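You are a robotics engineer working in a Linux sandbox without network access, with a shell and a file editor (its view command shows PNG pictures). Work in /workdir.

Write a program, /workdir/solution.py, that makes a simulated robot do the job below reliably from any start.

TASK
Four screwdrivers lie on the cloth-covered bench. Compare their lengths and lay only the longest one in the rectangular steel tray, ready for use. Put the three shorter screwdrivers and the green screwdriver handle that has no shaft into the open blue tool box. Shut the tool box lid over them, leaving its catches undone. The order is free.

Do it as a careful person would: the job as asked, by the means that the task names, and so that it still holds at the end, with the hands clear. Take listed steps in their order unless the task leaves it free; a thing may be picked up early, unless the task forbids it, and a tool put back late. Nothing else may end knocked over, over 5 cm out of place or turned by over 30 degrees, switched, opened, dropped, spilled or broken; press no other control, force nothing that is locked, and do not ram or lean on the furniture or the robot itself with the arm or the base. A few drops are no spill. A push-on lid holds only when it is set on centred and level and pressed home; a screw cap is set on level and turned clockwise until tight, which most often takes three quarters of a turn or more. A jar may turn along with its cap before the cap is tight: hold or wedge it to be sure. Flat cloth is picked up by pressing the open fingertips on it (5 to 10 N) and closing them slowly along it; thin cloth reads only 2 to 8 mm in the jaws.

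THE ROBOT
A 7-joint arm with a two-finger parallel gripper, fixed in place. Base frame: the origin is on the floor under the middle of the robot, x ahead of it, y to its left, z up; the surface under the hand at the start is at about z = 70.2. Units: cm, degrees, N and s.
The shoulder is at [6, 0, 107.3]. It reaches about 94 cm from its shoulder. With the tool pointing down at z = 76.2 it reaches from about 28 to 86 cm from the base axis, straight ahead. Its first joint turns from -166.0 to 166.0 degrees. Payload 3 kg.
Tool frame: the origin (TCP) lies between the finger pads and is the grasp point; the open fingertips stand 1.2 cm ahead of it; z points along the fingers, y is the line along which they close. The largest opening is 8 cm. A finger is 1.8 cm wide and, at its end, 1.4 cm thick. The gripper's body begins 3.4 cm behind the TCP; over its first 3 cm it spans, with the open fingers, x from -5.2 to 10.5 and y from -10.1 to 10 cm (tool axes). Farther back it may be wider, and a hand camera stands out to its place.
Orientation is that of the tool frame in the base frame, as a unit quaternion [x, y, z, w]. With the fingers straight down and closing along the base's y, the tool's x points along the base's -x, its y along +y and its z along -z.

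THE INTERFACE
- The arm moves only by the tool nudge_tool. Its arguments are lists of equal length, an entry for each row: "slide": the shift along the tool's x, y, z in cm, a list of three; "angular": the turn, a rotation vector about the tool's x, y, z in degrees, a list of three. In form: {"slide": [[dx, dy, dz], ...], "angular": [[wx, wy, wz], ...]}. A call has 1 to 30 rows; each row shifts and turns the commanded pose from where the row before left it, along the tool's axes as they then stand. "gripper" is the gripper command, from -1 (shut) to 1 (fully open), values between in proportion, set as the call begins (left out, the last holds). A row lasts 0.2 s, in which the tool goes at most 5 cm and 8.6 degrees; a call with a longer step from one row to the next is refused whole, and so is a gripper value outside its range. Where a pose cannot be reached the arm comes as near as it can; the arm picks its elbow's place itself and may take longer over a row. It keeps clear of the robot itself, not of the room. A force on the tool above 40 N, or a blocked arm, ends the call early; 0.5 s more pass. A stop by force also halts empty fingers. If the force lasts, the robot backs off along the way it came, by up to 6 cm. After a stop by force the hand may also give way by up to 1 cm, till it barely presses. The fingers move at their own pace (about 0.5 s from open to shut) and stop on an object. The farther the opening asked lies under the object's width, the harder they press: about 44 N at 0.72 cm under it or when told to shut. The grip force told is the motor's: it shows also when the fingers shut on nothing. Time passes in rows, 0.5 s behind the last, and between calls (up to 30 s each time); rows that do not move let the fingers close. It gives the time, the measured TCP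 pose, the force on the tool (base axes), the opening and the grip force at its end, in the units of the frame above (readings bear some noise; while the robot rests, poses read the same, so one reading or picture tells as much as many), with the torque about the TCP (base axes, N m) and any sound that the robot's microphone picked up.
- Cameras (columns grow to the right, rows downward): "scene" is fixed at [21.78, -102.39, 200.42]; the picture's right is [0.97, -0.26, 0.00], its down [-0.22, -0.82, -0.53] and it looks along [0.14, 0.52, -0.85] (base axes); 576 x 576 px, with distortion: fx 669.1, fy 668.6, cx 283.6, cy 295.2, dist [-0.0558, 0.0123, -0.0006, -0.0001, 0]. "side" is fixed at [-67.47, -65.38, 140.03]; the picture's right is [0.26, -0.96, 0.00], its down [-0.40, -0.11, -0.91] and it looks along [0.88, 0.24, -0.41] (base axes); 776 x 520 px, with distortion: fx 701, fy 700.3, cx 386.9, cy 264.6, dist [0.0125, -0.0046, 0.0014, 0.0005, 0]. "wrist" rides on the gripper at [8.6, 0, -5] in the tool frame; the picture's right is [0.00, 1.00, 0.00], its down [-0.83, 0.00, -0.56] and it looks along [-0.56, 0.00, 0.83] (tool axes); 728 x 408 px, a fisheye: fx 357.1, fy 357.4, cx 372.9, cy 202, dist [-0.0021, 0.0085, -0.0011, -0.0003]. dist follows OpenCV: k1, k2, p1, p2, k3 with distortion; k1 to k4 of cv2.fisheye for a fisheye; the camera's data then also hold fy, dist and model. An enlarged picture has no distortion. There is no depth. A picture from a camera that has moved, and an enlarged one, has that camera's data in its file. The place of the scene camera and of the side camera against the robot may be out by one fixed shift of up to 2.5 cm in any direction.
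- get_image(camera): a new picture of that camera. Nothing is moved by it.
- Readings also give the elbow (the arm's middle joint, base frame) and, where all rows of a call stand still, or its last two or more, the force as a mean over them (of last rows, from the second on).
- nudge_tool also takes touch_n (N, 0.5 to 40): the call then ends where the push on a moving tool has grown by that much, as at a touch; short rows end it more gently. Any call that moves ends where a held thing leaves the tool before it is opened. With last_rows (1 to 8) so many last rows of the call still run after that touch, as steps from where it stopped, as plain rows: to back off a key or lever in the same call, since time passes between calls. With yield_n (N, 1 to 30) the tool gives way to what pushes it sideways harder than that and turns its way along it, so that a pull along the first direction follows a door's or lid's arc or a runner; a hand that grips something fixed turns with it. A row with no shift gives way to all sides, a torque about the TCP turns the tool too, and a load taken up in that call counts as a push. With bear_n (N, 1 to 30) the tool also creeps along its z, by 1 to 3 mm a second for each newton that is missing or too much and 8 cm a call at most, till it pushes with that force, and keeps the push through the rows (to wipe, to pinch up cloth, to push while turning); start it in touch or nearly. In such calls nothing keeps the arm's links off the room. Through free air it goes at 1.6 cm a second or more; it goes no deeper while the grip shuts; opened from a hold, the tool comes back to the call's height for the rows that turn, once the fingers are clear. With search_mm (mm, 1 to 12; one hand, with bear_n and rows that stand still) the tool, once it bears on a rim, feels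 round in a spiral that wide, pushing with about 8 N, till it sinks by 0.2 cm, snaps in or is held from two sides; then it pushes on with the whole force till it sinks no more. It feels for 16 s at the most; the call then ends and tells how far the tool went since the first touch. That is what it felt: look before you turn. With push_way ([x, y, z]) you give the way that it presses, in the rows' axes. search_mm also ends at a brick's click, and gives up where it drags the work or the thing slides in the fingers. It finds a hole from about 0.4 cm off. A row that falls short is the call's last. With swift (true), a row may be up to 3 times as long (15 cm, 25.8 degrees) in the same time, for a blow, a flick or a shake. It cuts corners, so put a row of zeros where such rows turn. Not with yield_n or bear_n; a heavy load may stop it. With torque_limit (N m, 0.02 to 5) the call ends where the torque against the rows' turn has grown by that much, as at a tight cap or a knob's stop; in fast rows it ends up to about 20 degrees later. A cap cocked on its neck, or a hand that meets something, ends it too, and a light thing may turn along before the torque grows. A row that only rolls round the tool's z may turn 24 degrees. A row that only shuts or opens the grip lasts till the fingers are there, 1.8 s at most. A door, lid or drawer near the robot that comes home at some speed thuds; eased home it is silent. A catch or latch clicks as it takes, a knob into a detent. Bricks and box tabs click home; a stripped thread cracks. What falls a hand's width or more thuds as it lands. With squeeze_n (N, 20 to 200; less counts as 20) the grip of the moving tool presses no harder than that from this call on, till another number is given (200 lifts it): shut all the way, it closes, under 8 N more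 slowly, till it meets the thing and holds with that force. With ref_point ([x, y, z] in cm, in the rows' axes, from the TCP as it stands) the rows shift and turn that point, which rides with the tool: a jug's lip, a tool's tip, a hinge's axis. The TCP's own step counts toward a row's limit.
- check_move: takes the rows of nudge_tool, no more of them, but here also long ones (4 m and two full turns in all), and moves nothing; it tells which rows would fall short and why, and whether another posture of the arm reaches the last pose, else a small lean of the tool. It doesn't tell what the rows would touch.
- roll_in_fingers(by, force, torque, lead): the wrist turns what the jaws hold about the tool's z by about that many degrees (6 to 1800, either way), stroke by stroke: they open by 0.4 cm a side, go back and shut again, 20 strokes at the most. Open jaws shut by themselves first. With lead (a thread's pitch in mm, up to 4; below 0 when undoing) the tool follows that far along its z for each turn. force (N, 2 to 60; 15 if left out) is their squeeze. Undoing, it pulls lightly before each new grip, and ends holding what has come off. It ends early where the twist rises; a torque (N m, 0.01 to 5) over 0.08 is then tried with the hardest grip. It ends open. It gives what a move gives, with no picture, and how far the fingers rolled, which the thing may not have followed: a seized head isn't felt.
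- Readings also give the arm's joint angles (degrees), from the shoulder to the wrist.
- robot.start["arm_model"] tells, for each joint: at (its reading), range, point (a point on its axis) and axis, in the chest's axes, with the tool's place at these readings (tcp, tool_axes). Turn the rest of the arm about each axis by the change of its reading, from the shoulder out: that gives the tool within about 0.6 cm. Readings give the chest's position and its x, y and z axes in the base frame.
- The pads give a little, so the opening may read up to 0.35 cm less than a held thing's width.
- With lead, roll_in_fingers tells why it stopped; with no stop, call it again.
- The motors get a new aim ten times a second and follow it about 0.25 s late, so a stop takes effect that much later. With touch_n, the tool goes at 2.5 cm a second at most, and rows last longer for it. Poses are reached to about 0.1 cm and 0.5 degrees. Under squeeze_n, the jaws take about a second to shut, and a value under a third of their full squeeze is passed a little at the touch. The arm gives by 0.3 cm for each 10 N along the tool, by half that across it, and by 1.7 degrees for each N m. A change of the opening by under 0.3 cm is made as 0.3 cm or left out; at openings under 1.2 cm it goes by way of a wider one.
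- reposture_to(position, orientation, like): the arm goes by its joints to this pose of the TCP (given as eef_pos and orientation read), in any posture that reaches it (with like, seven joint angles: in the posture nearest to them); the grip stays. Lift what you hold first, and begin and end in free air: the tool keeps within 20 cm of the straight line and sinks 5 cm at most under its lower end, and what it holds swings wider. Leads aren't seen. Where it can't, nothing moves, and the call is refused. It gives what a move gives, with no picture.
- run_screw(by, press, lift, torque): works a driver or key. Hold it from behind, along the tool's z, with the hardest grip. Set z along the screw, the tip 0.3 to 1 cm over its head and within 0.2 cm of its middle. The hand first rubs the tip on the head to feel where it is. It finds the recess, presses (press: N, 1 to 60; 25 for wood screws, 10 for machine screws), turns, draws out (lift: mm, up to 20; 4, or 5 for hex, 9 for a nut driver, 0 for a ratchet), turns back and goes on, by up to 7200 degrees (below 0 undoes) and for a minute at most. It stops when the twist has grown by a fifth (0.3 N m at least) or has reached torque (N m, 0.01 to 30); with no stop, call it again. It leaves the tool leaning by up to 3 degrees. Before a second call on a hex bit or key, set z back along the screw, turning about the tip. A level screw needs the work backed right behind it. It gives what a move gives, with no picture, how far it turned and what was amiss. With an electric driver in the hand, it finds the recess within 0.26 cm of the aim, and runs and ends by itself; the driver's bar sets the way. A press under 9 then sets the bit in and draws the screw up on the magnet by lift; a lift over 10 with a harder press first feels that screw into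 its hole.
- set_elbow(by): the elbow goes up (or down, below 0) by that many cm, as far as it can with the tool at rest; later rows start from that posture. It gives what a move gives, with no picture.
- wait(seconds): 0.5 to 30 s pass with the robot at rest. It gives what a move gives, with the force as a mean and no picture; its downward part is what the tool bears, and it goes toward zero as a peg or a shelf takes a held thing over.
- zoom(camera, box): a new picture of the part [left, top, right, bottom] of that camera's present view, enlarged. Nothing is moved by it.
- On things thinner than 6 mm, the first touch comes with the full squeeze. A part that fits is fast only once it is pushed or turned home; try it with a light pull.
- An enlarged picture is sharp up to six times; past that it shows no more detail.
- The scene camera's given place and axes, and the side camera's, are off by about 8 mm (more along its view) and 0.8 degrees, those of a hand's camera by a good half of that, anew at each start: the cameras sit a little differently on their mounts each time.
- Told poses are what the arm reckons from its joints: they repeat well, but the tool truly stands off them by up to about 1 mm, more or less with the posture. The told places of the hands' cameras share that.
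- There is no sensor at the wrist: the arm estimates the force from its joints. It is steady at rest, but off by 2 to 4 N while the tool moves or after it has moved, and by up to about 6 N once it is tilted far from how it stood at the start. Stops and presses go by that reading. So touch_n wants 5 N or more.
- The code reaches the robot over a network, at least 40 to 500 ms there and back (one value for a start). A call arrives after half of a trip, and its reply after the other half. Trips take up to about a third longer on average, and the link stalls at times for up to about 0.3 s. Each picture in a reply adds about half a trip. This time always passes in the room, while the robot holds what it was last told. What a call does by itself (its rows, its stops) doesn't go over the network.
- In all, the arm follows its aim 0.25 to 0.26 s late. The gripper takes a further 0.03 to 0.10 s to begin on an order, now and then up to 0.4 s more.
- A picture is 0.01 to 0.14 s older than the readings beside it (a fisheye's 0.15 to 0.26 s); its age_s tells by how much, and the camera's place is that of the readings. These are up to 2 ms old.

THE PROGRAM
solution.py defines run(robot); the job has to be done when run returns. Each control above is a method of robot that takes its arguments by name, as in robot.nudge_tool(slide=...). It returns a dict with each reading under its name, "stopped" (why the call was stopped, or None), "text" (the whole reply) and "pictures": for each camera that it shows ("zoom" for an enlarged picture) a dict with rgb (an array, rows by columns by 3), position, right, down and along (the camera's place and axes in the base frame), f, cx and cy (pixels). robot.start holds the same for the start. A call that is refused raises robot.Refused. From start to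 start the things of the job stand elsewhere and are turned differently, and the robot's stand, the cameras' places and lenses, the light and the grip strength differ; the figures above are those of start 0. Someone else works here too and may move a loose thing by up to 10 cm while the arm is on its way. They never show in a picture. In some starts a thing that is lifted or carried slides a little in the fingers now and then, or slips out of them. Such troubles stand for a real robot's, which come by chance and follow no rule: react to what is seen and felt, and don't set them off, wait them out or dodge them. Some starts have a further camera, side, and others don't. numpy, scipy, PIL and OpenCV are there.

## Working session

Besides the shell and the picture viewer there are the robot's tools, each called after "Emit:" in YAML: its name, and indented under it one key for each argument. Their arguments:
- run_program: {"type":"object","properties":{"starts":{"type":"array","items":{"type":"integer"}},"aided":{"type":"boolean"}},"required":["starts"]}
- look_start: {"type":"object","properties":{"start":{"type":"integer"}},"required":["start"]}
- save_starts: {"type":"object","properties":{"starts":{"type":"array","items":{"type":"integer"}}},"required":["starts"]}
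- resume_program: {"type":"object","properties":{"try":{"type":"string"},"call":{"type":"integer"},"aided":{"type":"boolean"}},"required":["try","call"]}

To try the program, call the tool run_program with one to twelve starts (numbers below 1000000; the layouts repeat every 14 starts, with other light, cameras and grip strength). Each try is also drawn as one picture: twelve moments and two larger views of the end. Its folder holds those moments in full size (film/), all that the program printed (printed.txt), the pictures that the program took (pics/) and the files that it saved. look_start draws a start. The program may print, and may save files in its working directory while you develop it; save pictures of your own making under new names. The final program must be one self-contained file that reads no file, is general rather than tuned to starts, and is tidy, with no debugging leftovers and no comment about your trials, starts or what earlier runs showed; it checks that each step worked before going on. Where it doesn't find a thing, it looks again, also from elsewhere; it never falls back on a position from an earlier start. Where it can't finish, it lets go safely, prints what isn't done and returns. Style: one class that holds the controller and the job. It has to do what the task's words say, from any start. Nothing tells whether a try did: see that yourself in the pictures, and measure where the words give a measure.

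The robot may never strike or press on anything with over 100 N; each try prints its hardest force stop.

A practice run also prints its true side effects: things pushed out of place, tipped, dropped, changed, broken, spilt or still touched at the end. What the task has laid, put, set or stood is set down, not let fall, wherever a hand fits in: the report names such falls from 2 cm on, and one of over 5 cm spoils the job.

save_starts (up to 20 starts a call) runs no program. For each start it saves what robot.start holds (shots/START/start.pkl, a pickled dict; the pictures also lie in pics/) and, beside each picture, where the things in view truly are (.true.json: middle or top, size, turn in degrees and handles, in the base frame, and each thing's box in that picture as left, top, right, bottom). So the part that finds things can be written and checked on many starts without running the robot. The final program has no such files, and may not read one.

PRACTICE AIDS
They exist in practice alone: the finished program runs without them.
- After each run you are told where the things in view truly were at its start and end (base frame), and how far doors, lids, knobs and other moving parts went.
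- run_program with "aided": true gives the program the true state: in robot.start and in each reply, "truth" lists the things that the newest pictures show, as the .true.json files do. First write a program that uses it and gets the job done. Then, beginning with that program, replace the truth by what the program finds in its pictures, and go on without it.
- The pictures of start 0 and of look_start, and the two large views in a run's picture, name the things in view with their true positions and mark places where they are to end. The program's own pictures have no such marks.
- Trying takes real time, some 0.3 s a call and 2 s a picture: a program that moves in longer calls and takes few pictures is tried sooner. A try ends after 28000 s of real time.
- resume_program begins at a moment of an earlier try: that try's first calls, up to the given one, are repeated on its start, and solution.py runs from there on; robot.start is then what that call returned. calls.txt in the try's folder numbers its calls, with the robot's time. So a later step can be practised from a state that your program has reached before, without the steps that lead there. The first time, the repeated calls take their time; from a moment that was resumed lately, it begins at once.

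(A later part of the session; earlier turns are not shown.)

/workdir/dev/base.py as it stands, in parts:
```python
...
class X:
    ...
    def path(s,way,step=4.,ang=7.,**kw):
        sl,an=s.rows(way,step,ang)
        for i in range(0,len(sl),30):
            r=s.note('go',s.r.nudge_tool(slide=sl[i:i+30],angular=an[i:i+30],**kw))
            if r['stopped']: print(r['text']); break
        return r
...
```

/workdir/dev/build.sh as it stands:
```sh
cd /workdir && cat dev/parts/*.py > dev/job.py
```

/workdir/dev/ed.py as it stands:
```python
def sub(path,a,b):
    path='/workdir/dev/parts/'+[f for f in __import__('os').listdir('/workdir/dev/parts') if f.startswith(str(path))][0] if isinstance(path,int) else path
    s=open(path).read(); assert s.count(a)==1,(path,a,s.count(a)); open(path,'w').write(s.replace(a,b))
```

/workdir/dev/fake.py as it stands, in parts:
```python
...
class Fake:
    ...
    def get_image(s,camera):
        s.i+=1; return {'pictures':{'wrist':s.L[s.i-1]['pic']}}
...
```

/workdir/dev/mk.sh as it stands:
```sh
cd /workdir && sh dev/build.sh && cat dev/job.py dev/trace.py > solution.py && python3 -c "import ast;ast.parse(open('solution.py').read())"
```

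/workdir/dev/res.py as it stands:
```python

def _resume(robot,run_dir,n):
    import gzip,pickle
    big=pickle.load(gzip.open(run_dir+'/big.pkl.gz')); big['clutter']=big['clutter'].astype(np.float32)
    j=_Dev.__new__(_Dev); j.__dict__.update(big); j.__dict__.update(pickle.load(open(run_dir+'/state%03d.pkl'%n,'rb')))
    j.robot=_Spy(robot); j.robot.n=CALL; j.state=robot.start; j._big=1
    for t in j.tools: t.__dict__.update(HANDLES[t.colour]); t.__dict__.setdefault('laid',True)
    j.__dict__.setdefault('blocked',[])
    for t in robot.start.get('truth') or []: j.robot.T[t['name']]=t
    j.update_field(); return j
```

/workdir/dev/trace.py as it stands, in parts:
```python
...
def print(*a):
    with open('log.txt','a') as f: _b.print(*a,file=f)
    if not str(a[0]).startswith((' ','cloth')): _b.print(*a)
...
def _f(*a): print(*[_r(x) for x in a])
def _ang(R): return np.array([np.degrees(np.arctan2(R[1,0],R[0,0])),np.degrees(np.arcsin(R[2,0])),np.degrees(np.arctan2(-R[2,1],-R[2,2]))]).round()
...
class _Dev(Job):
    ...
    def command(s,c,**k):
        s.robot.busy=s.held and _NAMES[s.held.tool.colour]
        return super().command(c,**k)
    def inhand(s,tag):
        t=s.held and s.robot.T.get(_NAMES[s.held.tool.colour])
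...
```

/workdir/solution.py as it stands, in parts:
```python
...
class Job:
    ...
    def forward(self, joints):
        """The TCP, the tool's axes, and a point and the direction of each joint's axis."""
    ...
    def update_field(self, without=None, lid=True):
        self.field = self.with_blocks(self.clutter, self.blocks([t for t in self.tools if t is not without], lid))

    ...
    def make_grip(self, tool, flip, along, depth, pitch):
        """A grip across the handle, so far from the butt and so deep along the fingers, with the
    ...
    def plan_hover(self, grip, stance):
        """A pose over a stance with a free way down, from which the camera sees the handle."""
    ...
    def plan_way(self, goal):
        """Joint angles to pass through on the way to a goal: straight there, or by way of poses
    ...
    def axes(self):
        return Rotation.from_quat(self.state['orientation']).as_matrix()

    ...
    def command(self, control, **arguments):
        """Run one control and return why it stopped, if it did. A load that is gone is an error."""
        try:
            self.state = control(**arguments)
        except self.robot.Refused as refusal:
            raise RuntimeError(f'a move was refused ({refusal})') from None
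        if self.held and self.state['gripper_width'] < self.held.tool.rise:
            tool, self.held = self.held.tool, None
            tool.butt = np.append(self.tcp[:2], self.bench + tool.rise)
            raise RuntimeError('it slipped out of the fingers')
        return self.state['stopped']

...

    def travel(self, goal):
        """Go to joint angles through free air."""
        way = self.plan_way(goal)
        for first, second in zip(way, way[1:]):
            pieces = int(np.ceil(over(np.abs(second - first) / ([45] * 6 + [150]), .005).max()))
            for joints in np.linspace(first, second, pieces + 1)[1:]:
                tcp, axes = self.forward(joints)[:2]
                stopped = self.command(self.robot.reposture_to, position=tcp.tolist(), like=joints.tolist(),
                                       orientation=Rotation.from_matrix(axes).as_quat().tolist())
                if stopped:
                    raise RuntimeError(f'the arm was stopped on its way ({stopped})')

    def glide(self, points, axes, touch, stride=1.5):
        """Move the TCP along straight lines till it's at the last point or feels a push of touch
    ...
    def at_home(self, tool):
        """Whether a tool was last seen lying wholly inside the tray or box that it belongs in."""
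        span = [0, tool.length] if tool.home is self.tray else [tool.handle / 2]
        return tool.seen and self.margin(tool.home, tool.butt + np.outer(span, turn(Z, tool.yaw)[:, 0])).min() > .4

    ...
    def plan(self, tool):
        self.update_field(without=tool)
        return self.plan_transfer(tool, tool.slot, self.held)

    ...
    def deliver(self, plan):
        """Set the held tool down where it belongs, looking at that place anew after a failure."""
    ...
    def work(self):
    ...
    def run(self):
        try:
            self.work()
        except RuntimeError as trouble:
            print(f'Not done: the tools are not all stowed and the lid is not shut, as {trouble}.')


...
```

Emit:
run_program:
  starts: [100,101,102,103,104,105,106]

```text
start 100: the program ran to its end; ended at 503 s after 222 calls; force stops 0; side effects: none; picture: runs/029_start100/film.png
truly, at the start (base frame, cm): large screwdriver middle [29.0, -28.3, 71.5], turned 32.0 degrees; tool tray top [56.1, -30.6, 70.6], turned -84.0 degrees; thin screwdriver middle [34.9, -44.1, 70.9], turned -141.0 degrees; short screwdriver middle [29.3, -17.4, 71.1], turned -8.0 degrees; stubby screwdriver middle [24.6, -71.1, 71.8], turned -151.0 degrees; screwdriver handle middle [48.3, -52.7, 71.3], turned -24.0 degrees; tool box lid middle [92.0, 10.7, 87.6], turned to 104.8 degrees (shut 0.0, open 105.0)
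truly, at the end (base frame, cm): large screwdriver middle [55.9, -31.1, 71.9], turned -108.0 degrees; tool tray top [56.1, -30.6, 70.6], turned -84.0 degrees; thin screwdriver middle [74.9, 15.1, 71.3], turned 21.0 degrees; short screwdriver middle [76.6, 11.3, 71.5], turned 35.0 degrees; stubby screwdriver middle [75.3, 1.9, 72.2], turned 2.0 degrees; screwdriver handle middle [78.3, 5.4, 71.7], turned -10.0 degrees; tool box lid middle [76.2, 8.7, 83.8], turned to -0.0 degrees (shut 0.0, open 105.0); spray bottle trigger middle [49.4, 18.8, 92.7], turned to -0.0 degrees (shut 0.0, open 20.0); kitchen scale tare button middle [60.1, 40.0, 89.9], slid to -0.0 (shut 0.0, open 0.2); spray bottle middle [52.6, 17.0, 83.7], turned -30.0 degrees; kitchen scale middle [68.7, 45.5, 88.9], turned -90.0 degrees; tool box left catch middle [63.7, 17.2, 76.7], turned to 80.0 degrees (shut 0.0, open 80.0)
truly, parts that move: tool box lid turns from 0 (shut) to 105 (open) degrees: 104.8 at the start, -0 to 105 on the way, -0 at the end; spray bottle trigger turns from 0 (shut) to 20 (open) degrees: -0 at the start, -0 to -0 on the way, -0 at the end; tool box right catch turns from 0 (shut) to 80 (open) degrees: 80 at the start, 80 to 80 on the way, 80 at the end; tool box left catch turns from 0 (shut) to 80 (open) degrees: 80 at the start, 80 to 80 on the way, 80 at the end; kitchen scale tare button slides from 0 (shut) to 2 (open) mm: -0 at the start, -0 to -0 on the way, -0 at the end

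start 101: the program ran to its end; ended at 535 s after 233 calls; force stops 0; side effects: none; picture: runs/029_start101/film.png
truly, at the start (base frame, cm): large screwdriver middle [32.8, -27.0, 71.5], turned 0.0 degrees; tool tray top [63.4, -35.7, 70.6], turned 178.0 degrees; thin screwdriver middle [38.3, -47.8, 70.9], turned 82.0 degrees; toolbox top [84.0, 1.1, 70.6], turned -90.0 degrees; short screwdriver middle [52.2, -20.3, 71.1], turned 29.0 degrees; stubby screwdriver middle [56.5, -65.5, 71.8], turned -75.0 degrees; screwdriver handle middle [34.7, -59.8, 71.3], turned -8.0 degrees; tool box lid middle [97.7, 1.1, 88.8], turned to 92.6 degrees (shut 0.0, open 105.0); spray bottle trigger middle [56.8, 15.8, 92.7], turned to -0.0 degrees (shut 0.0, open 20.0); steel tumbler middle [64.0, -9.9, 75.2], turned -90.0 degrees; tool box right catch middle [72.5, -8.9, 76.7], turned to 80.0 degrees (shut 0.0, open 80.0)
truly, at the end (base frame, cm): large screwdriver middle [62.7, -35.9, 71.9], turned 22.0 degrees; tool tray top [63.4, -35.7, 70.6], turned 178.0 degrees; thin screwdriver middle [83.9, 7.2, 71.3], turned -9.0 degrees; short screwdriver middle [83.6, 3.4, 71.5], turned -15.0 degrees; stubby screwdriver middle [81.8, -6.0, 72.2], turned -139.0 degrees; screwdriver handle middle [86.2, -1.5, 71.7], turned 161.0 degrees; tool box lid middle [84.0, 1.0, 83.8], turned to -0.0 degrees (shut 0.0, open 105.0); spray bottle trigger middle [56.8, 15.8, 92.7], turned to -0.0 degrees (shut 0.0, open 20.0); kitchen scale tare button middle [65.1, 40.0, 89.9], slid to -0.0 (shut 0.0, open 0.2); spray bottle middle [60.0, 14.0, 83.7], turned -30.0 degrees; bulb switch rocker middle [91.8, 0.0, 134.3], turned to 7.0 degrees (shut -7.0, open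 7.0); tool box left catch middle [72.6, 10.8, 76.7], turned to 80.0 degrees (shut 0.0, open 80.0); kitchen scale middle [73.7, 45.5, 88.9], turned -90.0 degrees
truly, parts that move: tool box lid turns from 0 (shut) to 105 (open) degrees: 92.6 at the start, -0 to 92.9 on the way, -0 at the end; spray bottle trigger turns from 0 (shut) to 20 (open) degrees: -0 at the start, -0 to -0 on the way, -0 at the end; tool box right catch turns from 0 (shut) to 80 (open) degrees: 80 at the start, 80 to 80 on the way, 80 at the end; tool box left catch turns from 0 (shut) to 80 (open) degrees: 80 at the start, 80 to 80 on the way, 80 at the end; kitchen scale tare button slides from 0 (shut) to 2 (open) mm: -0 at the start, -0 to -0 on the way, -0 at the end; bulb switch rocker turns from -7 (shut) to 7 (open) degrees: 7 at the start, 7 to 7 on the way, 7 at the end

start 102: the program ran to its end; ended at 517 s after 237 calls; force stops 0; side effects: none; picture: runs/029_start102/film.png
truly, at the start (base frame, cm): large screwdriver middle [21.4, -36.2, 71.5], turned 86.0 degrees; tool tray top [56.0, -30.0, 70.6], turned -88.0 degrees; thin screwdriver middle [38.7, -37.1, 70.9], turned -20.0 degrees; toolbox top [79.0, 1.5, 70.6], turned -90.0 degrees; short screwdriver middle [38.8, -19.1, 71.1], turned 0.0 degrees; stubby screwdriver middle [37.0, -61.5, 71.8], turned -30.0 degrees; screwdriver handle middle [38.6, -71.7, 71.3], turned -118.0 degrees; tool box lid middle [92.7, 1.5, 88.8], turned to 92.6 degrees (shut 0.0, open 105.0)
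truly, at the end (base frame, cm): large screwdriver middle [55.9, -30.5, 71.9], turned -111.0 degrees; tool tray top [56.0, -30.0, 70.6], turned -88.0 degrees; thin screwdriver middle [78.2, 7.7, 71.3], turned 13.0 degrees; short screwdriver middle [78.0, 2.8, 71.5], turned 5.0 degrees; stubby screwdriver middle [76.8, -6.0, 72.2], turned -7.0 degrees; screwdriver handle middle [79.3, -2.0, 71.7], turned -20.0 degrees; tool box lid middle [78.7, 1.4, 83.8], turned to -0.0 degrees (shut 0.0, open 105.0); spray bottle trigger middle [51.8, 16.3, 92.7], turned to -0.0 degrees (shut 0.0, open 20.0); kitchen scale tare button middle [60.1, 40.0, 89.9], slid to -0.0 (shut 0.0, open 0.2); spray bottle middle [55.0, 14.5, 83.7], turned -30.0 degrees; tool box left catch middle [67.4, 11.4, 76.7], turned to 80.0 degrees (shut 0.0, open 80.0); kitchen scale middle [68.7, 45.5, 88.9], turned -90.0 degrees
truly, parts that move: tool box lid turns from 0 (shut) to 105 (open) degrees: 92.6 at the start, -0 to 92.8 on the way, -0 at the end; spray bottle trigger turns from 0 (shut) to 20 (open) degrees: -0 at the start, -0 to -0 on the way, -0 at the end; tool box right catch turns from 0 (shut) to 80 (open) degrees: 80 at the start, 80 to 80 on the way, 80 at the end; tool box left catch turns from 0 (shut) to 80 (open) degrees: 80 at the start, 80 to 80 on the way, 80 at the end; kitchen scale tare button slides from 0 (shut) to 2 (open) mm: -0 at the start, -0 to -0 on the way, -0 at the end
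The blue tool: the fingers missed it.

start 103: the program ran to its end; ended at 457 s after 211 calls; force stops 0; side effects: none; picture: runs/029_start103/film.png
truly, at the start (base frame, cm): large screwdriver middle [31.0, -28.4, 71.5], turned -109.0 degrees; tool tray top [58.7, -33.3, 70.6], turned 76.0 degrees; thin screwdriver middle [44.2, -39.3, 70.9], turned -88.0 degrees; toolbox top [81.8, 5.8, 70.6], turned -83.0 degrees; short screwdriver middle [49.8, -9.0, 71.1], turned 149.0 degrees; stubby screwdriver middle [35.6, -48.3, 71.8], turned 17.0 degrees; screwdriver handle middle [46.9, -59.1, 71.3], turned 154.0 degrees; tool box lid middle [97.2, 7.6, 87.6], turned to 105.0 degrees (shut 0.0, open 105.0); spray bottle trigger middle [53.7, 18.8, 92.7], turned to -0.0 degrees (shut 0.0, open 20.0)
truly, at the end (base frame, cm): large screwdriver middle [59.1, -32.7, 71.9], turned -129.0 degrees; tool tray top [58.7, -33.3, 70.6], turned 76.0 degrees; thin screwdriver middle [80.2, 11.3, 71.3], turned -6.0 degrees; short screwdriver middle [81.3, 6.1, 71.5], turned 171.0 degrees; stubby screwdriver middle [80.2, -2.7, 72.2], turned -9.0 degrees; screwdriver handle middle [83.4, 1.0, 71.7], turned 168.0 degrees; tool box lid middle [81.5, 5.7, 83.8], turned to -0.0 degrees (shut 0.0, open 105.0); spray bottle trigger middle [53.7, 18.8, 92.7], turned to -0.0 degrees (shut 0.0, open 20.0); kitchen scale tare button middle [65.1, 40.0, 89.9], slid to -0.0 (shut 0.0, open 0.2); spray bottle middle [56.9, 17.0, 83.7], turned -30.0 degrees; kitchen scale middle [73.7, 45.5, 88.9], turned -90.0 degrees; tool box left catch middle [69.1, 14.3, 76.7], turned to 80.0 degrees (shut 0.0, open 80.0); bulb switch rocker middle [91.8, 0.0, 134.3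], turned to 7.0 degrees (shut -7.0, open 7.0)
truly, parts that move: tool box lid turns from 0 (shut) to 105 (open) degrees: 105 at the start, -0 to 105 on the way, -0 at the end; spray bottle trigger turns from 0 (shut) to 20 (open) degrees: -0 at the start, -0 to -0 on the way, -0 at the end; tool box right catch turns from 0 (shut) to 80 (open) degrees: 80 at the start, 80 to 80 on the way, 80 at the end; tool box left catch turns from 0 (shut) to 80 (open) degrees: 80 at the start, 80 to 80 on the way, 80 at the end; kitchen scale tare button slides from 0 (shut) to 2 (open) mm: -0 at the start, -0 to -0 on the way, -0 at the end; bulb switch rocker turns from -7 (shut) to 7 (open) degrees: 7 at the start, 7 to 7 on the way, 7 at the end

start 104: the program ran to its end; ended at 494 s after 233 calls; force stops 0; side effects: none; picture: runs/029_start104/film.png
truly, at the start (base frame, cm): large screwdriver middle [28.8, -21.7, 71.5], turned -110.0 degrees; tool tray top [62.8, -28.9, 70.6], turned 179.0 degrees; thin screwdriver middle [37.2, -34.4, 70.9], turned 91.0 degrees; toolbox top [84.0, 5.3, 70.6], turned -90.0 degrees; short screwdriver middle [45.5, -11.3, 71.1], turned -165.0 degrees; stubby screwdriver middle [59.5, -52.3, 71.8], turned -68.0 degrees; screwdriver handle middle [45.2, -64.4, 71.3], turned 81.0 degrees; tool box lid middle [97.7, 5.3, 88.8], turned to 92.6 degrees (shut 0.0, open 105.0); spray bottle trigger middle [56.8, 20.1, 92.7], turned to -0.0 degrees (shut 0.0, open 20.0); spray bottle middle [60.0, 18.2, 83.7], turned -30.0 degrees; steel parts dish middle [33.5, 13.3, 72.3], turned -90.0 degrees; kitchen scale tare button middle [65.1, 45.0, 89.9], slid to -0.0 (shut 0.0, open 0.2); grease brush middle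 [45.0, 6.3, 70.8], turned -78.0 degrees
truly, at the end (base frame, cm): large screwdriver middle [62.5, -29.3, 71.9], turned -155.0 degrees; tool tray top [62.8, -28.9, 70.6], turned 179.0 degrees; thin screwdriver middle [83.4, 10.9, 71.3], turned 20.0 degrees; short screwdriver middle [82.6, 5.0, 71.5], turned 1.0 degrees; stubby screwdriver middle [83.4, -4.4, 72.2], turned -24.0 degrees; screwdriver handle middle [85.0, 0.2, 71.7], turned 160.0 degrees; tool box lid middle [83.7, 5.1, 83.8], turned to -0.0 degrees (shut 0.0, open 105.0); spray bottle trigger middle [56.8, 20.1, 92.7], turned to -0.0 degrees (shut 0.0, open 20.0); spray bottle middle [60.0, 18.2, 83.7], turned -30.0 degrees; kitchen scale tare button middle [65.1, 45.0, 89.9], slid to -0.0 (shut 0.0, open 0.2); bulb switch rocker middle [91.8, 5.0, 134.3], turned to 7.0 degrees (shut -7.0, open 7.0); tool box left catch middle [72.4, 15.1, 76.7], turned to 80.0 degrees (shut 0.0, open 80.0); kitchen scale middle [73.7, 50.5, 88.9], turned -90.0 degrees
truly, parts that move: tool box lid turns from 0 (shut) to 105 (open) degrees: 92.6 at the start, -0 to 92.9 on the way, -0 at the end; spray bottle trigger turns from 0 (shut) to 20 (open) degrees: -0 at the start, -0 to -0 on the way, -0 at the end; kitchen scale tare button slides from 0 (shut) to 2 (open) mm: -0 at the start, -0 to -0 on the way, -0 at the end; tool box right catch turns from 0 (shut) to 80 (open) degrees: 80 at the start, 80 to 80 on the way, 80 at the end; tool box left catch turns from 0 (shut) to 80 (open) degrees: 80 at the start, 80 to 80 on the way, 80 at the end; bulb switch rocker turns from -7 (shut) to 7 (open) degrees: 7 at the start, 7 to 7 on the way, 7 at the end

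start 105: the program ran to its end; ended at 631 s after 273 calls; force stops 0; side effects: none; picture: runs/029_start105/film.png
truly, at the start (base frame, cm): large screwdriver middle [30.7, -10.9, 71.5], turned -122.0 degrees; tool tray top [57.2, -16.9, 70.6], turned -92.0 degrees; thin screwdriver middle [45.5, -13.3, 70.9], turned 82.0 degrees; toolbox top [81.1, 19.0, 70.6], turned -90.0 degrees; short screwdriver middle [50.2, 5.4, 71.1], turned -180.0 degrees; stubby screwdriver middle [49.1, -42.3, 71.8], turned -30.0 degrees; screwdriver handle middle [38.9, -57.5, 71.3], turned 110.0 degrees; tool box lid middle [96.6, 19.0, 87.6], turned to 105.0 degrees (shut 0.0, open 105.0); spray bottle trigger middle [53.9, 33.8, 92.7], turned to -0.0 degrees (shut 0.0, open 20.0); spray bottle middle [57.1, 32.0, 83.7], turned -30.0 degrees
truly, at the end (base frame, cm): large screwdriver middle [57.0, -17.2, 71.9], turned -115.0 degrees; tool tray top [57.2, -16.9, 70.6], turned -92.0 degrees; thin screwdriver middle [80.2, 25.3, 71.3], turned 15.0 degrees; short screwdriver middle [83.7, 19.8, 71.5], turned -156.0 degrees; stubby screwdriver middle [79.9, 10.9, 72.2], turned 140.0 degrees; screwdriver handle middle [81.7, 14.9, 71.7], turned -19.0 degrees; tool box lid middle [80.8, 18.9, 83.8], turned to -0.0 degrees (shut 0.0, open 105.0); spray bottle trigger middle [53.9, 33.8, 92.7], turned to -0.0 degrees (shut 0.0, open 20.0); spray bottle middle [57.1, 32.0, 83.7], turned -30.0 degrees; kitchen scale tare button middle [65.1, 55.0, 89.9], slid to -0.0 (shut 0.0, open 0.2); tool box left catch middle [69.6, 28.9, 76.7], turned to 80.0 degrees (shut 0.0, open 80.0); bulb switch rocker middle [91.8, 15.0, 134.3], turned to 7.0 degrees (shut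 -7.0, open 7.0); grease tin middle [55.1, 18.0, 71.6], turned -80.0 degrees
truly, parts that move: tool box lid turns from 0 (shut) to 105 (open) degrees: 105 at the start, -0 to 105 on the way, -0 at the end; spray bottle trigger turns from 0 (shut) to 20 (open) degrees: -0 at the start, -0 to -0 on the way, -0 at the end; tool box right catch turns from 0 (shut) to 80 (open) degrees: 80 at the start, 80 to 80 on the way, 80 at the end; tool box left catch turns from 0 (shut) to 80 (open) degrees: 80 at the start, 80 to 80 on the way, 80 at the end; bulb switch rocker turns from -7 (shut) to 7 (open) degrees: 7 at the start, 7 to 7 on the way, 7 at the end; kitchen scale tare button slides from 0 (shut) to 2 (open) mm: -0 at the start, -0 to -0 on the way, -0 at the end
The blue tool: it met something on the way down.
The blue tool: it slipped out of the fingers.

start 106: the program ran to its end; ended at 609 s after 247 calls; force stops 0; side effects: none; picture: runs/029_start106/film.png
truly, at the start (base frame, cm): large screwdriver middle [31.8, -35.9, 71.5], turned -109.0 degrees; tool tray top [50.6, -34.1, 70.6], turned -106.0 degrees; thin screwdriver middle [32.4, -15.6, 70.9], turned 56.0 degrees; toolbox top [75.7, 4.0, 70.6], turned -90.0 degrees; short screwdriver middle [44.9, -8.9, 71.1], turned 150.0 degrees; stubby screwdriver middle [23.4, -56.1, 71.8], turned -102.0 degrees; screwdriver handle middle [44.5, -56.2, 71.3], turned -14.0 degrees; tool box lid middle [91.2, 4.0, 87.6], turned to 105.0 degrees (shut 0.0, open 105.0)
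truly, at the end (base frame, cm): large screwdriver middle [50.3, -34.3, 71.9], turned -129.0 degrees; tool tray top [50.6, -34.1, 70.6], turned -106.0 degrees; thin screwdriver middle [75.2, 9.5, 71.3], turned 11.0 degrees; short screwdriver middle [74.2, 4.9, 71.5], turned 6.0 degrees; stubby screwdriver middle [77.1, -3.9, 72.2], turned 37.0 degrees; screwdriver handle middle [75.1, 0.5, 71.7], turned 23.0 degrees; tool box lid middle [75.4, 4.0, 83.8], turned to -0.0 degrees (shut 0.0, open 105.0); spray bottle trigger middle [48.6, 18.8, 92.7], turned to -0.0 degrees (shut 0.0, open 20.0); kitchen scale tare button middle [60.1, 40.0, 89.9], slid to -0.0 (shut 0.0, open 0.2); spray bottle middle [51.8, 17.0, 83.7], turned -30.0 degrees; bulb switch rocker middle [86.8, 0.0, 134.3], turned to 7.0 degrees (shut -7.0, open 7.0); kitchen scale middle [68.7, 45.5, 88.9], turned -90.0 degrees; tool box left catch middle [64.2, 14.0, 76.7], turned to 80.0 degrees (shut 0.0, open 80.0)
truly, parts that move: tool box lid turns from 0 (shut) to 105 (open) degrees: 105 at the start, -0 to 105 on the way, -0 at the end; tool box right catch turns from 0 (shut) to 80 (open) degrees: 80 at the start, 80 to 80 on the way, 80 at the end; spray bottle trigger turns from 0 (shut) to 20 (open) degrees: -0 at the start, -0 to -0 on the way, -0 at the end; tool box left catch turns from 0 (shut) to 80 (open) degrees: 80 at the start, 80 to 80 on the way, 80 at the end; bulb switch rocker turns from -7 (shut) to 7 (open) degrees: 7 at the start, 7 to 7 on the way, 7 at the end; kitchen scale tare button slides from 0 (shut) to 2 (open) mm: -0 at the start, -0 to -0 on the way, -0 at the end
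The red tool: a move was refused (it found no way there; nothing moved).
The red tool: a move was refused (it found no way there; nothing moved).
The red tool: a move was refused (it found no way there; nothing moved).
```

```bash
cd /workdir; ls runs/029_start106 runs/029_start106/film; sed -n 100,150p runs/029_start106/calls.txt | awk '{printf "%s:%s:%s ", $1,$2,substr($4,1,4) $5 $6} END{print ""}'; echo; sed -n 150,245p runs/029_start105/calls.txt | awk '{printf "%s:%s:%s ", $1,$2,substr($4,1,4) $5 $6} END{print ""}'
```

```text
runs/029_start106:
calls.txt
film
film.png
pics
printed.txt
solution.py

runs/029_start106/film:
00_0s.png
01_24s.png
02_43s.png
03_69s.png
04_118s.png
05_155s.png
06_189s.png
07_253s.png
08_327s.png
09_417s.png
10_495s.png
11_609s.png
100:239.5:repo 101:242.4:repo 102:244.6:repo 103:246.0:wait 104:246.4:get_ 105:252.9:nudg 106:254.2:nudg 107:255.6:wait 108:260.8:nudg 109:270.2:nudg 110:271.5:nudg 111:272.9:wait 112:277.0:nudg 113:279.6:repo 114:281.4:repo 115:284.2:repo 116:287.1:repo 117:288.4:wait 118:288.8:get_ 119:291.6:repo 120:293.0:wait 121:293.4:get_ 122:295.8:repo 123:297.2:wait 124:297.6:get_ 125:310.6:nudg 126:312.0:wait 127:315.2:repo 128:317.7:repo 129:319.1:wait 130:319.5:get_ 131:327.0:nudg 132:328.3:nudg 133:329.7:wait 134:336.0:nudg 135:338.1:repo 136:341.1:repo 137:344.2:repo 138:349.9:nudg 139:351.2:nudg 140:352.6:wait 141:358.3:nudg 142:359.7:wait 143:360.1:get_ 144:373.1:nudg 145:374.5:wait 146:377.3:repo 147:379.5:repo 148:381.3:repo 149:383.0:repo 150:384.4:wait 

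150:348.1:repo 151:349.7:repo 152:355.9:nudg 153:357.0:nudg 154:358.3:wait 155:363.9:nudg 156:365.1:wait 157:365.4:get_ 158:377.4:nudg 159:378.7:wait 160:380.9:repo 161:383.2:repo 162:385.4:repo 163:387.2:repo 164:388.4:wait 165:388.7:get_ 166:395.4:nudg 167:396.5:nudg 168:397.7:wait 169:403.3:nudg 170:405.4:repo 171:407.0:repo 172:409.4:repo 173:411.9:repo 174:413.6:repo 175:419.0:nudg 176:423.9:nudg 177:426.0:repo 178:428.6:repo 179:429.8:wait 180:430.1:get_ 181:432.6:repo 182:433.9:wait 183:434.2:get_ 184:436.1:repo 185:437.3:wait 186:437.6:get_ 187:444.5:repo 188:446.9:repo 189:452.6:nudg 190:455.4:repo 191:458.1:repo 192:459.4:wait 193:459.6:get_ 194:462.1:repo 195:463.4:wait 196:463.6:get_ 197:465.6:repo 198:466.9:wait 199:467.1:get_ 200:478.2:nudg 201:479.5:wait 202:481.6:repo 203:483.5:repo 204:484.8:wait 205:485.0:get_ 206:491.6:nudg 207:493.2:nudg 208:494.5:wait 209:500.0:nudg 210:501.9:repo 211:507.5:nudg 212:508.7:nudg 213:509.9:wait 214:515.5:nudg 215:516.8:wait 216:517.0:get_ 217:521.0:repo 218:522.8:repo 219:524.7:repo 220:525.9:wait 221:526.2:get_ 222:528.2:repo 223:529.5:wait 224:529.8:get_ 225:532.1:repo 226:534.1:repo 227:535.3:wait 228:535.5:get_ 229:537.5:repo 230:538.8:wait 231:539.0:get_ 232:541.1:repo 233:542.4:wait 234:542.7:get_ 235:546.4:repo 236:548.2:repo 237:549.5:wait 238:549.8:get_ 239:552.1:repo 240:553.4:wait 241:553.6:get_ 242:561.5:repo 243:563.4:repo 244:564.6:wait 245:564.9:get_ 
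```

View /workdir/runs/029_start106/film.png

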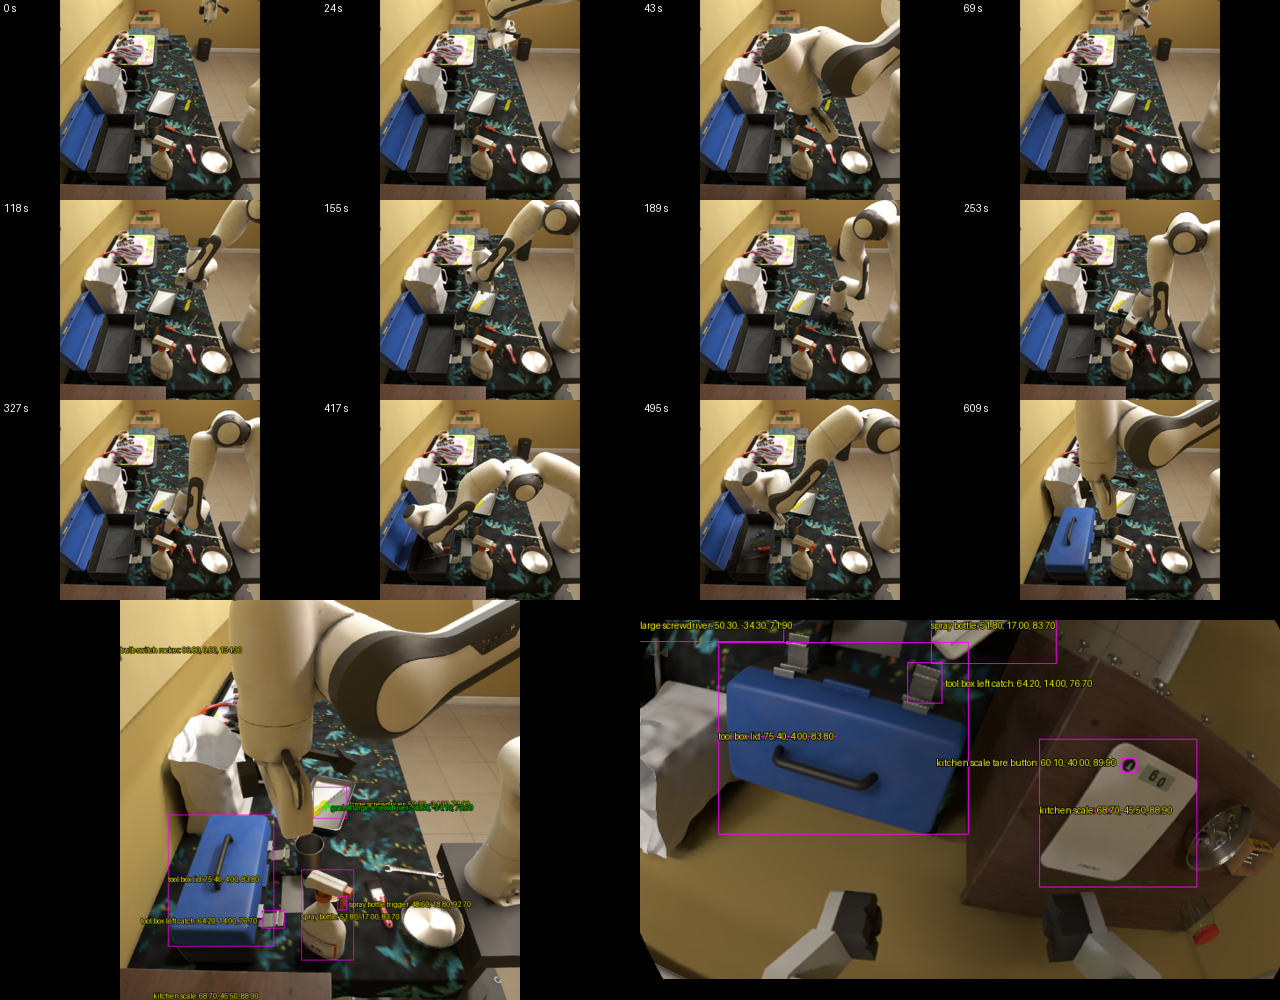

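```bash
cd /workdir; python3 - <<'EOF'
import sys; sys.path.insert(0,'dev')
from ed import sub
sub('/workdir/dev/trace.py',"""        return super().command(c,**k)
""","""        try: return super().command(c,**k)
        except RuntimeError as e:
            if 'refused' in str(e): _f('REFUSED',s.robot.n,s.state['joint angles'],s.tcp,'->',np.array(k.get('like',[0.])),np.array(k.get('position',[0.])))
            raise
""")
EOF
sh dev/mk.sh
```

```text
(no output)
```

Emit:
run_program:
  starts: [105,106]
  aided: true

```text
start 105: the program ran to its end; ended at 523 s after 233 calls; force stops 0; side effects: none; picture: runs/030_start105/film.png
truly, at the start (base frame, cm): large screwdriver middle [30.7, -10.9, 71.5], turned -122.0 degrees; tool tray top [57.2, -16.9, 70.6], turned -92.0 degrees; thin screwdriver middle [45.5, -13.3, 70.9], turned 82.0 degrees; toolbox top [81.1, 19.0, 70.6], turned -90.0 degrees; short screwdriver middle [50.2, 5.4, 71.1], turned -180.0 degrees; stubby screwdriver middle [49.1, -42.3, 71.8], turned -30.0 degrees; screwdriver handle middle [38.9, -57.5, 71.3], turned 110.0 degrees; tool box lid middle [96.6, 19.0, 87.6], turned to 105.0 degrees (shut 0.0, open 105.0); spray bottle trigger middle [53.9, 33.8, 92.7], turned to -0.0 degrees (shut 0.0, open 20.0); spray bottle middle [57.1, 32.0, 83.7], turned -30.0 degrees
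truly, at the end (base frame, cm): large screwdriver middle [57.3, -17.2, 71.9], turned -67.0 degrees; tool tray top [57.2, -16.9, 70.6], turned -92.0 degrees; thin screwdriver middle [80.5, 24.8, 71.3], turned 12.0 degrees; short screwdriver middle [80.9, 19.0, 71.5], turned 163.0 degrees; stubby screwdriver middle [79.8, 10.7, 72.2], turned 141.0 degrees; screwdriver handle middle [81.0, 14.6, 71.7], turned -21.0 degrees; tool box lid middle [80.9, 18.9, 83.8], turned to -0.0 degrees (shut 0.0, open 105.0); spray bottle trigger middle [53.9, 33.8, 92.7], turned to -0.0 degrees (shut 0.0, open 20.0); spray bottle middle [57.1, 32.0, 83.7], turned -30.0 degrees; kitchen scale tare button middle [65.1, 55.0, 89.9], slid to -0.0 (shut 0.0, open 0.2); tool box left catch middle [69.6, 29.0, 76.7], turned to 80.0 degrees (shut 0.0, open 80.0); bulb switch rocker middle [91.8, 15.0, 134.3], turned to 7.0 degrees (shut -7.0, open 7.0); grease tin middle [55.1, 18.0, 71.6], turned -80.0 degrees
truly, parts that move: tool box lid turns from 0 (shut) to 105 (open) degrees: 105 at the start, -0 to 105 on the way, -0 at the end; spray bottle trigger turns from 0 (shut) to 20 (open) degrees: -0 at the start, -0 to -0 on the way, -0 at the end; tool box right catch turns from 0 (shut) to 80 (open) degrees: 80 at the start, 80 to 80 on the way, 80 at the end; tool box left catch turns from 0 (shut) to 80 (open) degrees: 80 at the start, 80 to 80 on the way, 80 at the end; bulb switch rocker turns from -7 (shut) to 7 (open) degrees: 7 at the start, 7 to 7 on the way, 7 at the end; kitchen scale tare button slides from 0 (shut) to 2 (open) mm: -0 at the start, -0 to -0 on the way, -0 at the end
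end 233 522.3 591.75 [-0.19, 0.2, 0.73, -0.09, -0.06, -0.09] 70.2

start 106: the program ran to its end; ended at 551 s after 227 calls; force stops 0; side effects: none; picture: runs/030_start106/film.png
truly, at the start (base frame, cm): large screwdriver middle [31.8, -35.9, 71.5], turned -109.0 degrees; tool tray top [50.6, -34.1, 70.6], turned -106.0 degrees; thin screwdriver middle [32.4, -15.6, 70.9], turned 56.0 degrees; toolbox top [75.7, 4.0, 70.6], turned -90.0 degrees; short screwdriver middle [44.9, -8.9, 71.1], turned 150.0 degrees; stubby screwdriver middle [23.4, -56.1, 71.8], turned -102.0 degrees; screwdriver handle middle [44.5, -56.2, 71.3], turned -14.0 degrees; tool box lid middle [91.2, 4.0, 87.6], turned to 105.0 degrees (shut 0.0, open 105.0)
truly, at the end (base frame, cm): large screwdriver middle [50.6, -34.5, 71.9], turned -82.0 degrees; tool tray top [50.6, -34.1, 70.6], turned -106.0 degrees; thin screwdriver middle [75.2, 9.9, 71.3], turned 8.0 degrees; short screwdriver middle [76.2, 6.2, 71.5], turned 29.0 degrees; stubby screwdriver middle [76.3, -4.0, 72.2], turned 37.0 degrees; screwdriver handle middle [76.0, 0.5, 71.7], turned 26.0 degrees; tool box lid middle [75.6, 3.9, 83.8], turned to -0.0 degrees (shut 0.0, open 105.0); spray bottle trigger middle [48.6, 18.8, 92.7], turned to -0.0 degrees (shut 0.0, open 20.0); kitchen scale tare button middle [60.1, 40.0, 89.9], slid to -0.0 (shut 0.0, open 0.2); spray bottle middle [51.8, 17.0, 83.7], turned -30.0 degrees; bulb switch rocker middle [86.8, 0.0, 134.3], turned to 7.0 degrees (shut -7.0, open 7.0); kitchen scale middle [68.7, 45.5, 88.9], turned -90.0 degrees; tool box left catch middle [64.3, 13.9, 76.7], turned to 80.0 degrees (shut 0.0, open 80.0)
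truly, parts that move: tool box lid turns from 0 (shut) to 105 (open) degrees: 105 at the start, -0 to 105 on the way, -0 at the end; tool box right catch turns from 0 (shut) to 80 (open) degrees: 80 at the start, 80 to 80 on the way, 80 at the end; spray bottle trigger turns from 0 (shut) to 20 (open) degrees: -0 at the start, -0 to -0 on the way, -0 at the end; tool box left catch turns from 0 (shut) to 80 (open) degrees: 80 at the start, 80 to 80 on the way, 80 at the end; bulb switch rocker turns from -7 (shut) to 7 (open) degrees: 7 at the start, 7 to 7 on the way, 7 at the end; kitchen scale tare button slides from 0 (shut) to 2 (open) mm: -0 at the start, -0 to -0 on the way, -0 at the end
end 227 550.2 612.42 [0.18, 0.07, 0.18, -0.25, 0.48, -0.48] 70.2
```

```bash
cd /workdir; python3 dev/ev.py 030 | cut -c1-220
```

```text
== 030_start105
  plan 101 red [36.2, 29.3, 39.9, 35.6] pick [-2.1, -19.5, 0.8, 0.6, 20.5] [-21.0, 30.0, 2.0] 0.05 put [82.6, 18.9, 72.4] [-17.0, 28.0, -3.0] fall 0.23 gap 1.32 32
end 233 522.3 591.75 [-0.19, 0.2, 0.73, -0.09, -0.06, -0.09] 70.2
== 030_start106
  inhand  116 [-0.3, -0.0, -0.5] 30 1.7 | shut 109 1.93 29.8 [
   STOP 117 nudge_tool stopped in row 10: force [74.31, 4.84, 73.13] [0.4, -0.5, 0.1] 1.7
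end 227 550.2 612.42 [0.18, 0.07, 0.18, -0.25, 0.48, -0.48] 70.2
```

```bash
cd /workdir; ls runs/030_start106/state*; cat > dev/ref.py <<'EOF'
def run(robot):
    j=_resume(robot,RUN,STATE)
    j.robot.start['pictures']=robot.get_image(camera='wrist')['pictures']
    t=j.tools[2]; _f('at',j.state['joint angles'],j.tcp,_ang(j.axes),j.state['gripper_width'],j.low,j.high)
    j.update_field(without=t)
    pitch=np.degrees(np.arcsin(j.axes[2,0])); yaw=np.degrees(np.arctan2(j.axes[1,0],j.axes[0,0]))
    flip=int(abs((yaw-150+180)%360-180)>90)
    j.held=j.make_grip(t,flip,np.array(2.5),np.array(0.),np.array(pitch))
    put=j.plan(t).put; hover=j.plan_hover(j.held,put); way=j.plan_way(hover.joints); _f('way',way.round())
    try: j.travel(hover.joints)
    except RuntimeError as e: print(e)
EOF
sh dev/mk.sh; cat dev/res.py >> solution.py; S=$(ls runs/030_start106/state* | sed -n 3p | grep -o '[0-9]*.pkl' | tr -d '.pkl' | sed 's/^0*//'); echo "CALL=108; RUN='/workdir/runs/030_start106'; STATE=$S" >> solution.py; cat dev/ref.py >> solution.py
```

```text
runs/030_start106/state056.pkl
runs/030_start106/state075.pkl
runs/030_start106/state099.pkl
runs/030_start106/state122.pkl
runs/030_start106/state148.pkl
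runs/030_start106/state195.pkl
```

Emit:
resume_program:
  try: "029_start106"
  call: 108
  aided: true

```text
start 106: the program ran to its end; ended at 266 s after 2 calls; force stops 0; side effects: orange screwdriver is still touched; picture: runs/031_start106/film.png
truly, at the start (base frame, cm): large screwdriver middle [31.8, -35.9, 71.5], turned -109.0 degrees; tool tray top [50.6, -34.1, 70.6], turned -106.0 degrees; thin screwdriver middle [32.4, -15.6, 70.9], turned 56.0 degrees; toolbox top [75.7, 4.0, 70.6], turned -90.0 degrees; short screwdriver middle [44.9, -8.9, 71.1], turned 150.0 degrees; stubby screwdriver middle [23.4, -56.1, 71.8], turned -102.0 degrees; screwdriver handle middle [44.5, -56.2, 71.3], turned -14.0 degrees; tool box lid middle [91.2, 4.0, 87.6], turned to 105.0 degrees (shut 0.0, open 105.0)
truly, at the end (base frame, cm): large screwdriver middle [50.3, -34.3, 71.9], turned -129.0 degrees; tool tray top [50.6, -34.1, 70.6], turned -106.0 degrees; thin screwdriver middle [75.2, 9.5, 71.3], turned 11.0 degrees; toolbox top [75.7, 4.0, 70.6], turned -90.0 degrees; short screwdriver middle [42.9, -8.7, 81.2], turned 149.0 degrees; stubby screwdriver middle [23.4, -56.1, 71.8], turned -102.0 degrees; screwdriver handle middle [44.5, -56.2, 71.3], turned -14.0 degrees; tool box lid middle [91.2, 4.0, 87.6], turned to 105.0 degrees (shut 0.0, open 105.0); steel tumbler middle [55.7, -7.0, 75.2], turned -90.0 degrees; grease tin middle [49.7, 3.0, 71.6], turned -80.0 degrees; grease brush middle [36.7, 5.0, 70.8], turned -78.0 degrees; tool box right catch middle [64.2, -6.0, 76.7], turned to 80.0 degrees (shut 0.0, open 80.0); spanner middle [25.7, -5.0, 70.5], turned -10.0 degrees; steel plate middle [60.2, 2.5, 70.4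], turned -87.0 degrees; steel tray middle [50.6, -34.1, 71.6], turned -106.0 degrees; spray bottle middle [51.8, 17.0, 83.7], turned -30.0 degrees
truly, parts that move: tool box lid turns from 0 (shut) to 105 (open) degrees: 105 at the start, 105 to 105 on the way, 105 at the end; tool box right catch turns from 0 (shut) to 80 (open) degrees: 80 at the start, 80 to 80 on the way, 80 at the end; spray bottle trigger turns from 0 (shut) to 20 (open) degrees: -0 at the start, -0 to -0 on the way, -0 at the end; tool box left catch turns from 0 (shut) to 80 (open) degrees: 80 at the start, 80 to 80 on the way, 80 at the end; bulb switch rocker turns from -7 (shut) to 7 (open) degrees: 7 at the start, 7 to 7 on the way, 7 at the end; kitchen scale tare button slides from 0 (shut) to 2 (open) mm: -0 at the start, -0 to -0 on the way, -0 at the end
at [-22.4, 9.0, 2.4, 163.6, -18.7, -8.3, -148.7] [44.61, -9.89, 82.58] [-33.0, 14.0, 6.0] 1.7 [-164.0, -99.0, -164.0, 6.0, -164.0, -33.0, -209.0] [164.0, 99.0, 164.0, 174.0, 164.0, 179.0, 119.0]
way [[-22.0, 9.0, 2.0, 164.0, -19.0, -8.0, -149.0], [-17.0, -29.0, 2.0, 161.0, 5.0, 32.0, -166.0], [6.0, 31.0, 0.0, 100.0, -11.0, 69.0, -19.0], [6.0, 52.0, 0.0, 71.0, -11.0, 77.0, -21.0]]
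REFUSED 109 [-22.4, 9.0, 2.4, 163.6, -18.7, -8.3, -148.7] [44.61, -9.89, 82.58] -> [-16.8, -28.99, 2.4, 161.23, 5.09, 32.35, -165.97] [44.63, -9.92, 101.59]
a move was refused (it found no way there; nothing moved)
```

```bash
cd /workdir; cat > dev/ref.py <<'EOF'
def run(robot):
    j=_resume(robot,RUN,STATE); q0=np.array(j.state['joint angles'])
    def go(q):
        tcp,axes=j.forward(np.array(q,float))[:2]
        try: j.state=robot.reposture_to(position=tcp.tolist(),like=list(map(float,q)),orientation=Rotation.from_matrix(axes).as_quat().tolist()); _f('ok',np.round(q),j.state['joint angles'])
        except robot.Refused as e: _f('no',np.round(q),str(e)[:40])
    goal=np.array([-16.8, -28.99, 2.4, 161.23, 5.09, 32.35, -165.97])
    for s in (1,.75,.5,.25,.1): go(q0+s*(goal-q0))
    q=np.array(j.state['joint angles']); tcp,axes=j.forward(np.linspace(q,goal,7)[1:])[:2]
    _f('glide',j.glide(tcp,axes,20),j.state['joint angles'])
    go(goal); go(goal-[0,0,0,10,0,0,0]); go(goal)
EOF
sh dev/mk.sh; cat dev/res.py >> solution.py; echo "CALL=108; RUN='/workdir/runs/030_start106'; STATE=99" >> solution.py; cat dev/ref.py >> solution.py
```

```text
(no output)
```

Emit:
resume_program:
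  try: "029_start106"
  call: 108
  aided: true

```text
start 106: the program ran to its end; ended at 280 s after 9 calls; force stops 0; side effects: orange screwdriver is still touched; picture: runs/032_start106/film.png
truly, at the start (base frame, cm): large screwdriver middle [31.8, -35.9, 71.5], turned -109.0 degrees; tool tray top [50.6, -34.1, 70.6], turned -106.0 degrees; thin screwdriver middle [32.4, -15.6, 70.9], turned 56.0 degrees; toolbox top [75.7, 4.0, 70.6], turned -90.0 degrees; short screwdriver middle [44.9, -8.9, 71.1], turned 150.0 degrees; stubby screwdriver middle [23.4, -56.1, 71.8], turned -102.0 degrees; screwdriver handle middle [44.5, -56.2, 71.3], turned -14.0 degrees; tool box lid middle [91.2, 4.0, 87.6], turned to 105.0 degrees (shut 0.0, open 105.0)
truly, at the end (base frame, cm): large screwdriver middle [50.3, -34.3, 71.9], turned -129.0 degrees; tool tray top [50.6, -34.1, 70.6], turned -106.0 degrees; thin screwdriver middle [75.2, 9.5, 71.3], turned 11.0 degrees; toolbox top [75.7, 4.0, 70.6], turned -90.0 degrees; short screwdriver middle [42.9, -8.6, 100.2], turned 149.0 degrees; stubby screwdriver middle [23.4, -56.1, 71.8], turned -102.0 degrees; screwdriver handle middle [44.5, -56.2, 71.3], turned -14.0 degrees; tool box lid middle [91.2, 4.0, 87.6], turned to 105.0 degrees (shut 0.0, open 105.0); steel tumbler middle [55.7, -7.0, 75.2], turned -90.0 degrees; spray bottle trigger middle [48.6, 18.8, 92.7], turned to -0.0 degrees (shut 0.0, open 20.0); tool box right catch middle [64.2, -6.0, 76.7], turned to 80.0 degrees (shut 0.0, open 80.0); grease tin middle [49.7, 3.0, 71.6], turned -80.0 degrees; grease brush middle [36.7, 5.0, 70.8], turned -78.0 degrees; spray bottle middle [51.8, 17.0, 83.7], turned -30.0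 degrees; spanner middle [25.7, -5.0, 70.5], turned -10.0 degrees; steel plate middle [60.2, 2.5, 70.4], turned -87.0 degrees
truly, parts that move: tool box lid turns from 0 (shut) to 105 (open) degrees: 105 at the start, 105 to 105 on the way, 105 at the end; tool box right catch turns from 0 (shut) to 80 (open) degrees: 80 at the start, 80 to 80 on the way, 80 at the end; spray bottle trigger turns from 0 (shut) to 20 (open) degrees: -0 at the start, -0 to -0 on the way, -0 at the end; tool box left catch turns from 0 (shut) to 80 (open) degrees: 80 at the start, 80 to 80 on the way, 80 at the end
no [-17.0, -29.0, 2.0, 161.0, 5.0, 32.0, -166.0] it found no way there; nothing moved
ok [-18.0, -19.0, 2.0, 162.0, -1.0, 22.0, -162.0] [-17.7, -19.5, 1.8, 161.8, -1.7, 22.4, -160.8]
ok [-20.0, -10.0, 2.0, 162.0, -7.0, 12.0, -157.0] [-20.2, -10.0, 3.2, 162.5, -6.4, 11.8, -157.5]
ok [-21.0, -0.0, 2.0, 163.0, -13.0, 2.0, -153.0] [-22.6, -0.5, 4.0, 163.0, -12.6, 1.7, -153.4]
ok [-22.0, 5.0, 2.0, 163.0, -16.0, -4.0, -150.0] [-18.3, 5.3, -0.5, 163.5, -14.5, -4.4, -151.4]
glide 0.08 [-17.6, -29.0, 3.2, 161.1, 6.4, 32.6, -167.1]
ok [-17.0, -29.0, 2.0, 161.0, 5.0, 32.0, -166.0] [-16.3, -28.9, 1.8, 161.1, 4.8, 32.5, -165.9]
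ok [-17.0, -29.0, 2.0, 151.0, 5.0, 32.0, -166.0] [-15.3, -29.0, 0.9, 151.3, 3.7, 32.2, -164.8]
ok [-17.0, -29.0, 2.0, 161.0, 5.0, 32.0, -166.0] [-14.3, -28.9, -0.3, 161.3, 2.8, 32.2, -164.4]
```

```bash
cd /workdir; python3 - <<'EOF'
import sys; sys.path.insert(0,'dev')
from ed import sub
sub(6,'''        try:
            self.state = control(**arguments)
        except self.robot.Refused as refusal:
            raise RuntimeError(f'a move was refused ({refusal})') from None
''','''        self.state = control(**arguments)
''')
sub(6,'''    def travel(self, goal):''','''    def swing(self, joints):
        """Go straight to joint angles, or along the same path by rows if the arm refuses.
        Returns whether it got there."""
        tcp, axes = self.forward(np.linspace(self.state['joint angles'], joints, 9)[1:])[:2]
        try:
            return not self.command(self.robot.reposture_to, position=tcp[-1].tolist(), like=joints.tolist(),
                                    orientation=Rotation.from_matrix(axes[-1]).as_quat().tolist())
        except self.robot.Refused:
            return self.glide(tcp, axes, 20) < 2

    def travel(self, goal):''')
sub(6,'''                tcp, axes = self.forward(joints)[:2]
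                stopped = self.command(self.robot.reposture_to, position=tcp.tolist(), like=joints.tolist(),
                                       orientation=Rotation.from_matrix(axes).as_quat().tolist())
                if stopped:
                    raise RuntimeError(f'the arm was stopped on its way ({stopped})')
''','''                if not self.swing(joints):
                    raise RuntimeError('the arm was stopped on its way')
''')
sub(7,"""            self.work()
        except RuntimeError as trouble:""","""            self.work()
        except (RuntimeError, self.robot.Refused) as trouble:""")
sub('/workdir/dev/trace.py',"""        except RuntimeError as e:
            if 'refused' in str(e): _f(""","""        except s.robot.Refused as e:
            _f(""")
EOF
cat > dev/ref.py <<'EOF'
def run(robot):
    j=_resume(robot,RUN,STATE)
    t=j.tools[2]; j.update_field(without=t)
    pitch=np.degrees(np.arcsin(j.axes[2,0])); yaw=np.degrees(np.arctan2(j.axes[1,0],j.axes[0,0]))
    flip=int(abs((yaw-150+180)%360-180)>90)
    j.held=j.make_grip(t,flip,np.array(2.5),np.array(0.),np.array(pitch))
    j.deliver(j.plan(t)); _f('end',t.seen,j.at_home(t))
EOF
sh dev/mk.sh; cat dev/res.py >> solution.py; echo "CALL=108; RUN='/workdir/runs/030_start106'; STATE=99" >> solution.py; cat dev/ref.py >> solution.py
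```

```text
(no output)
```

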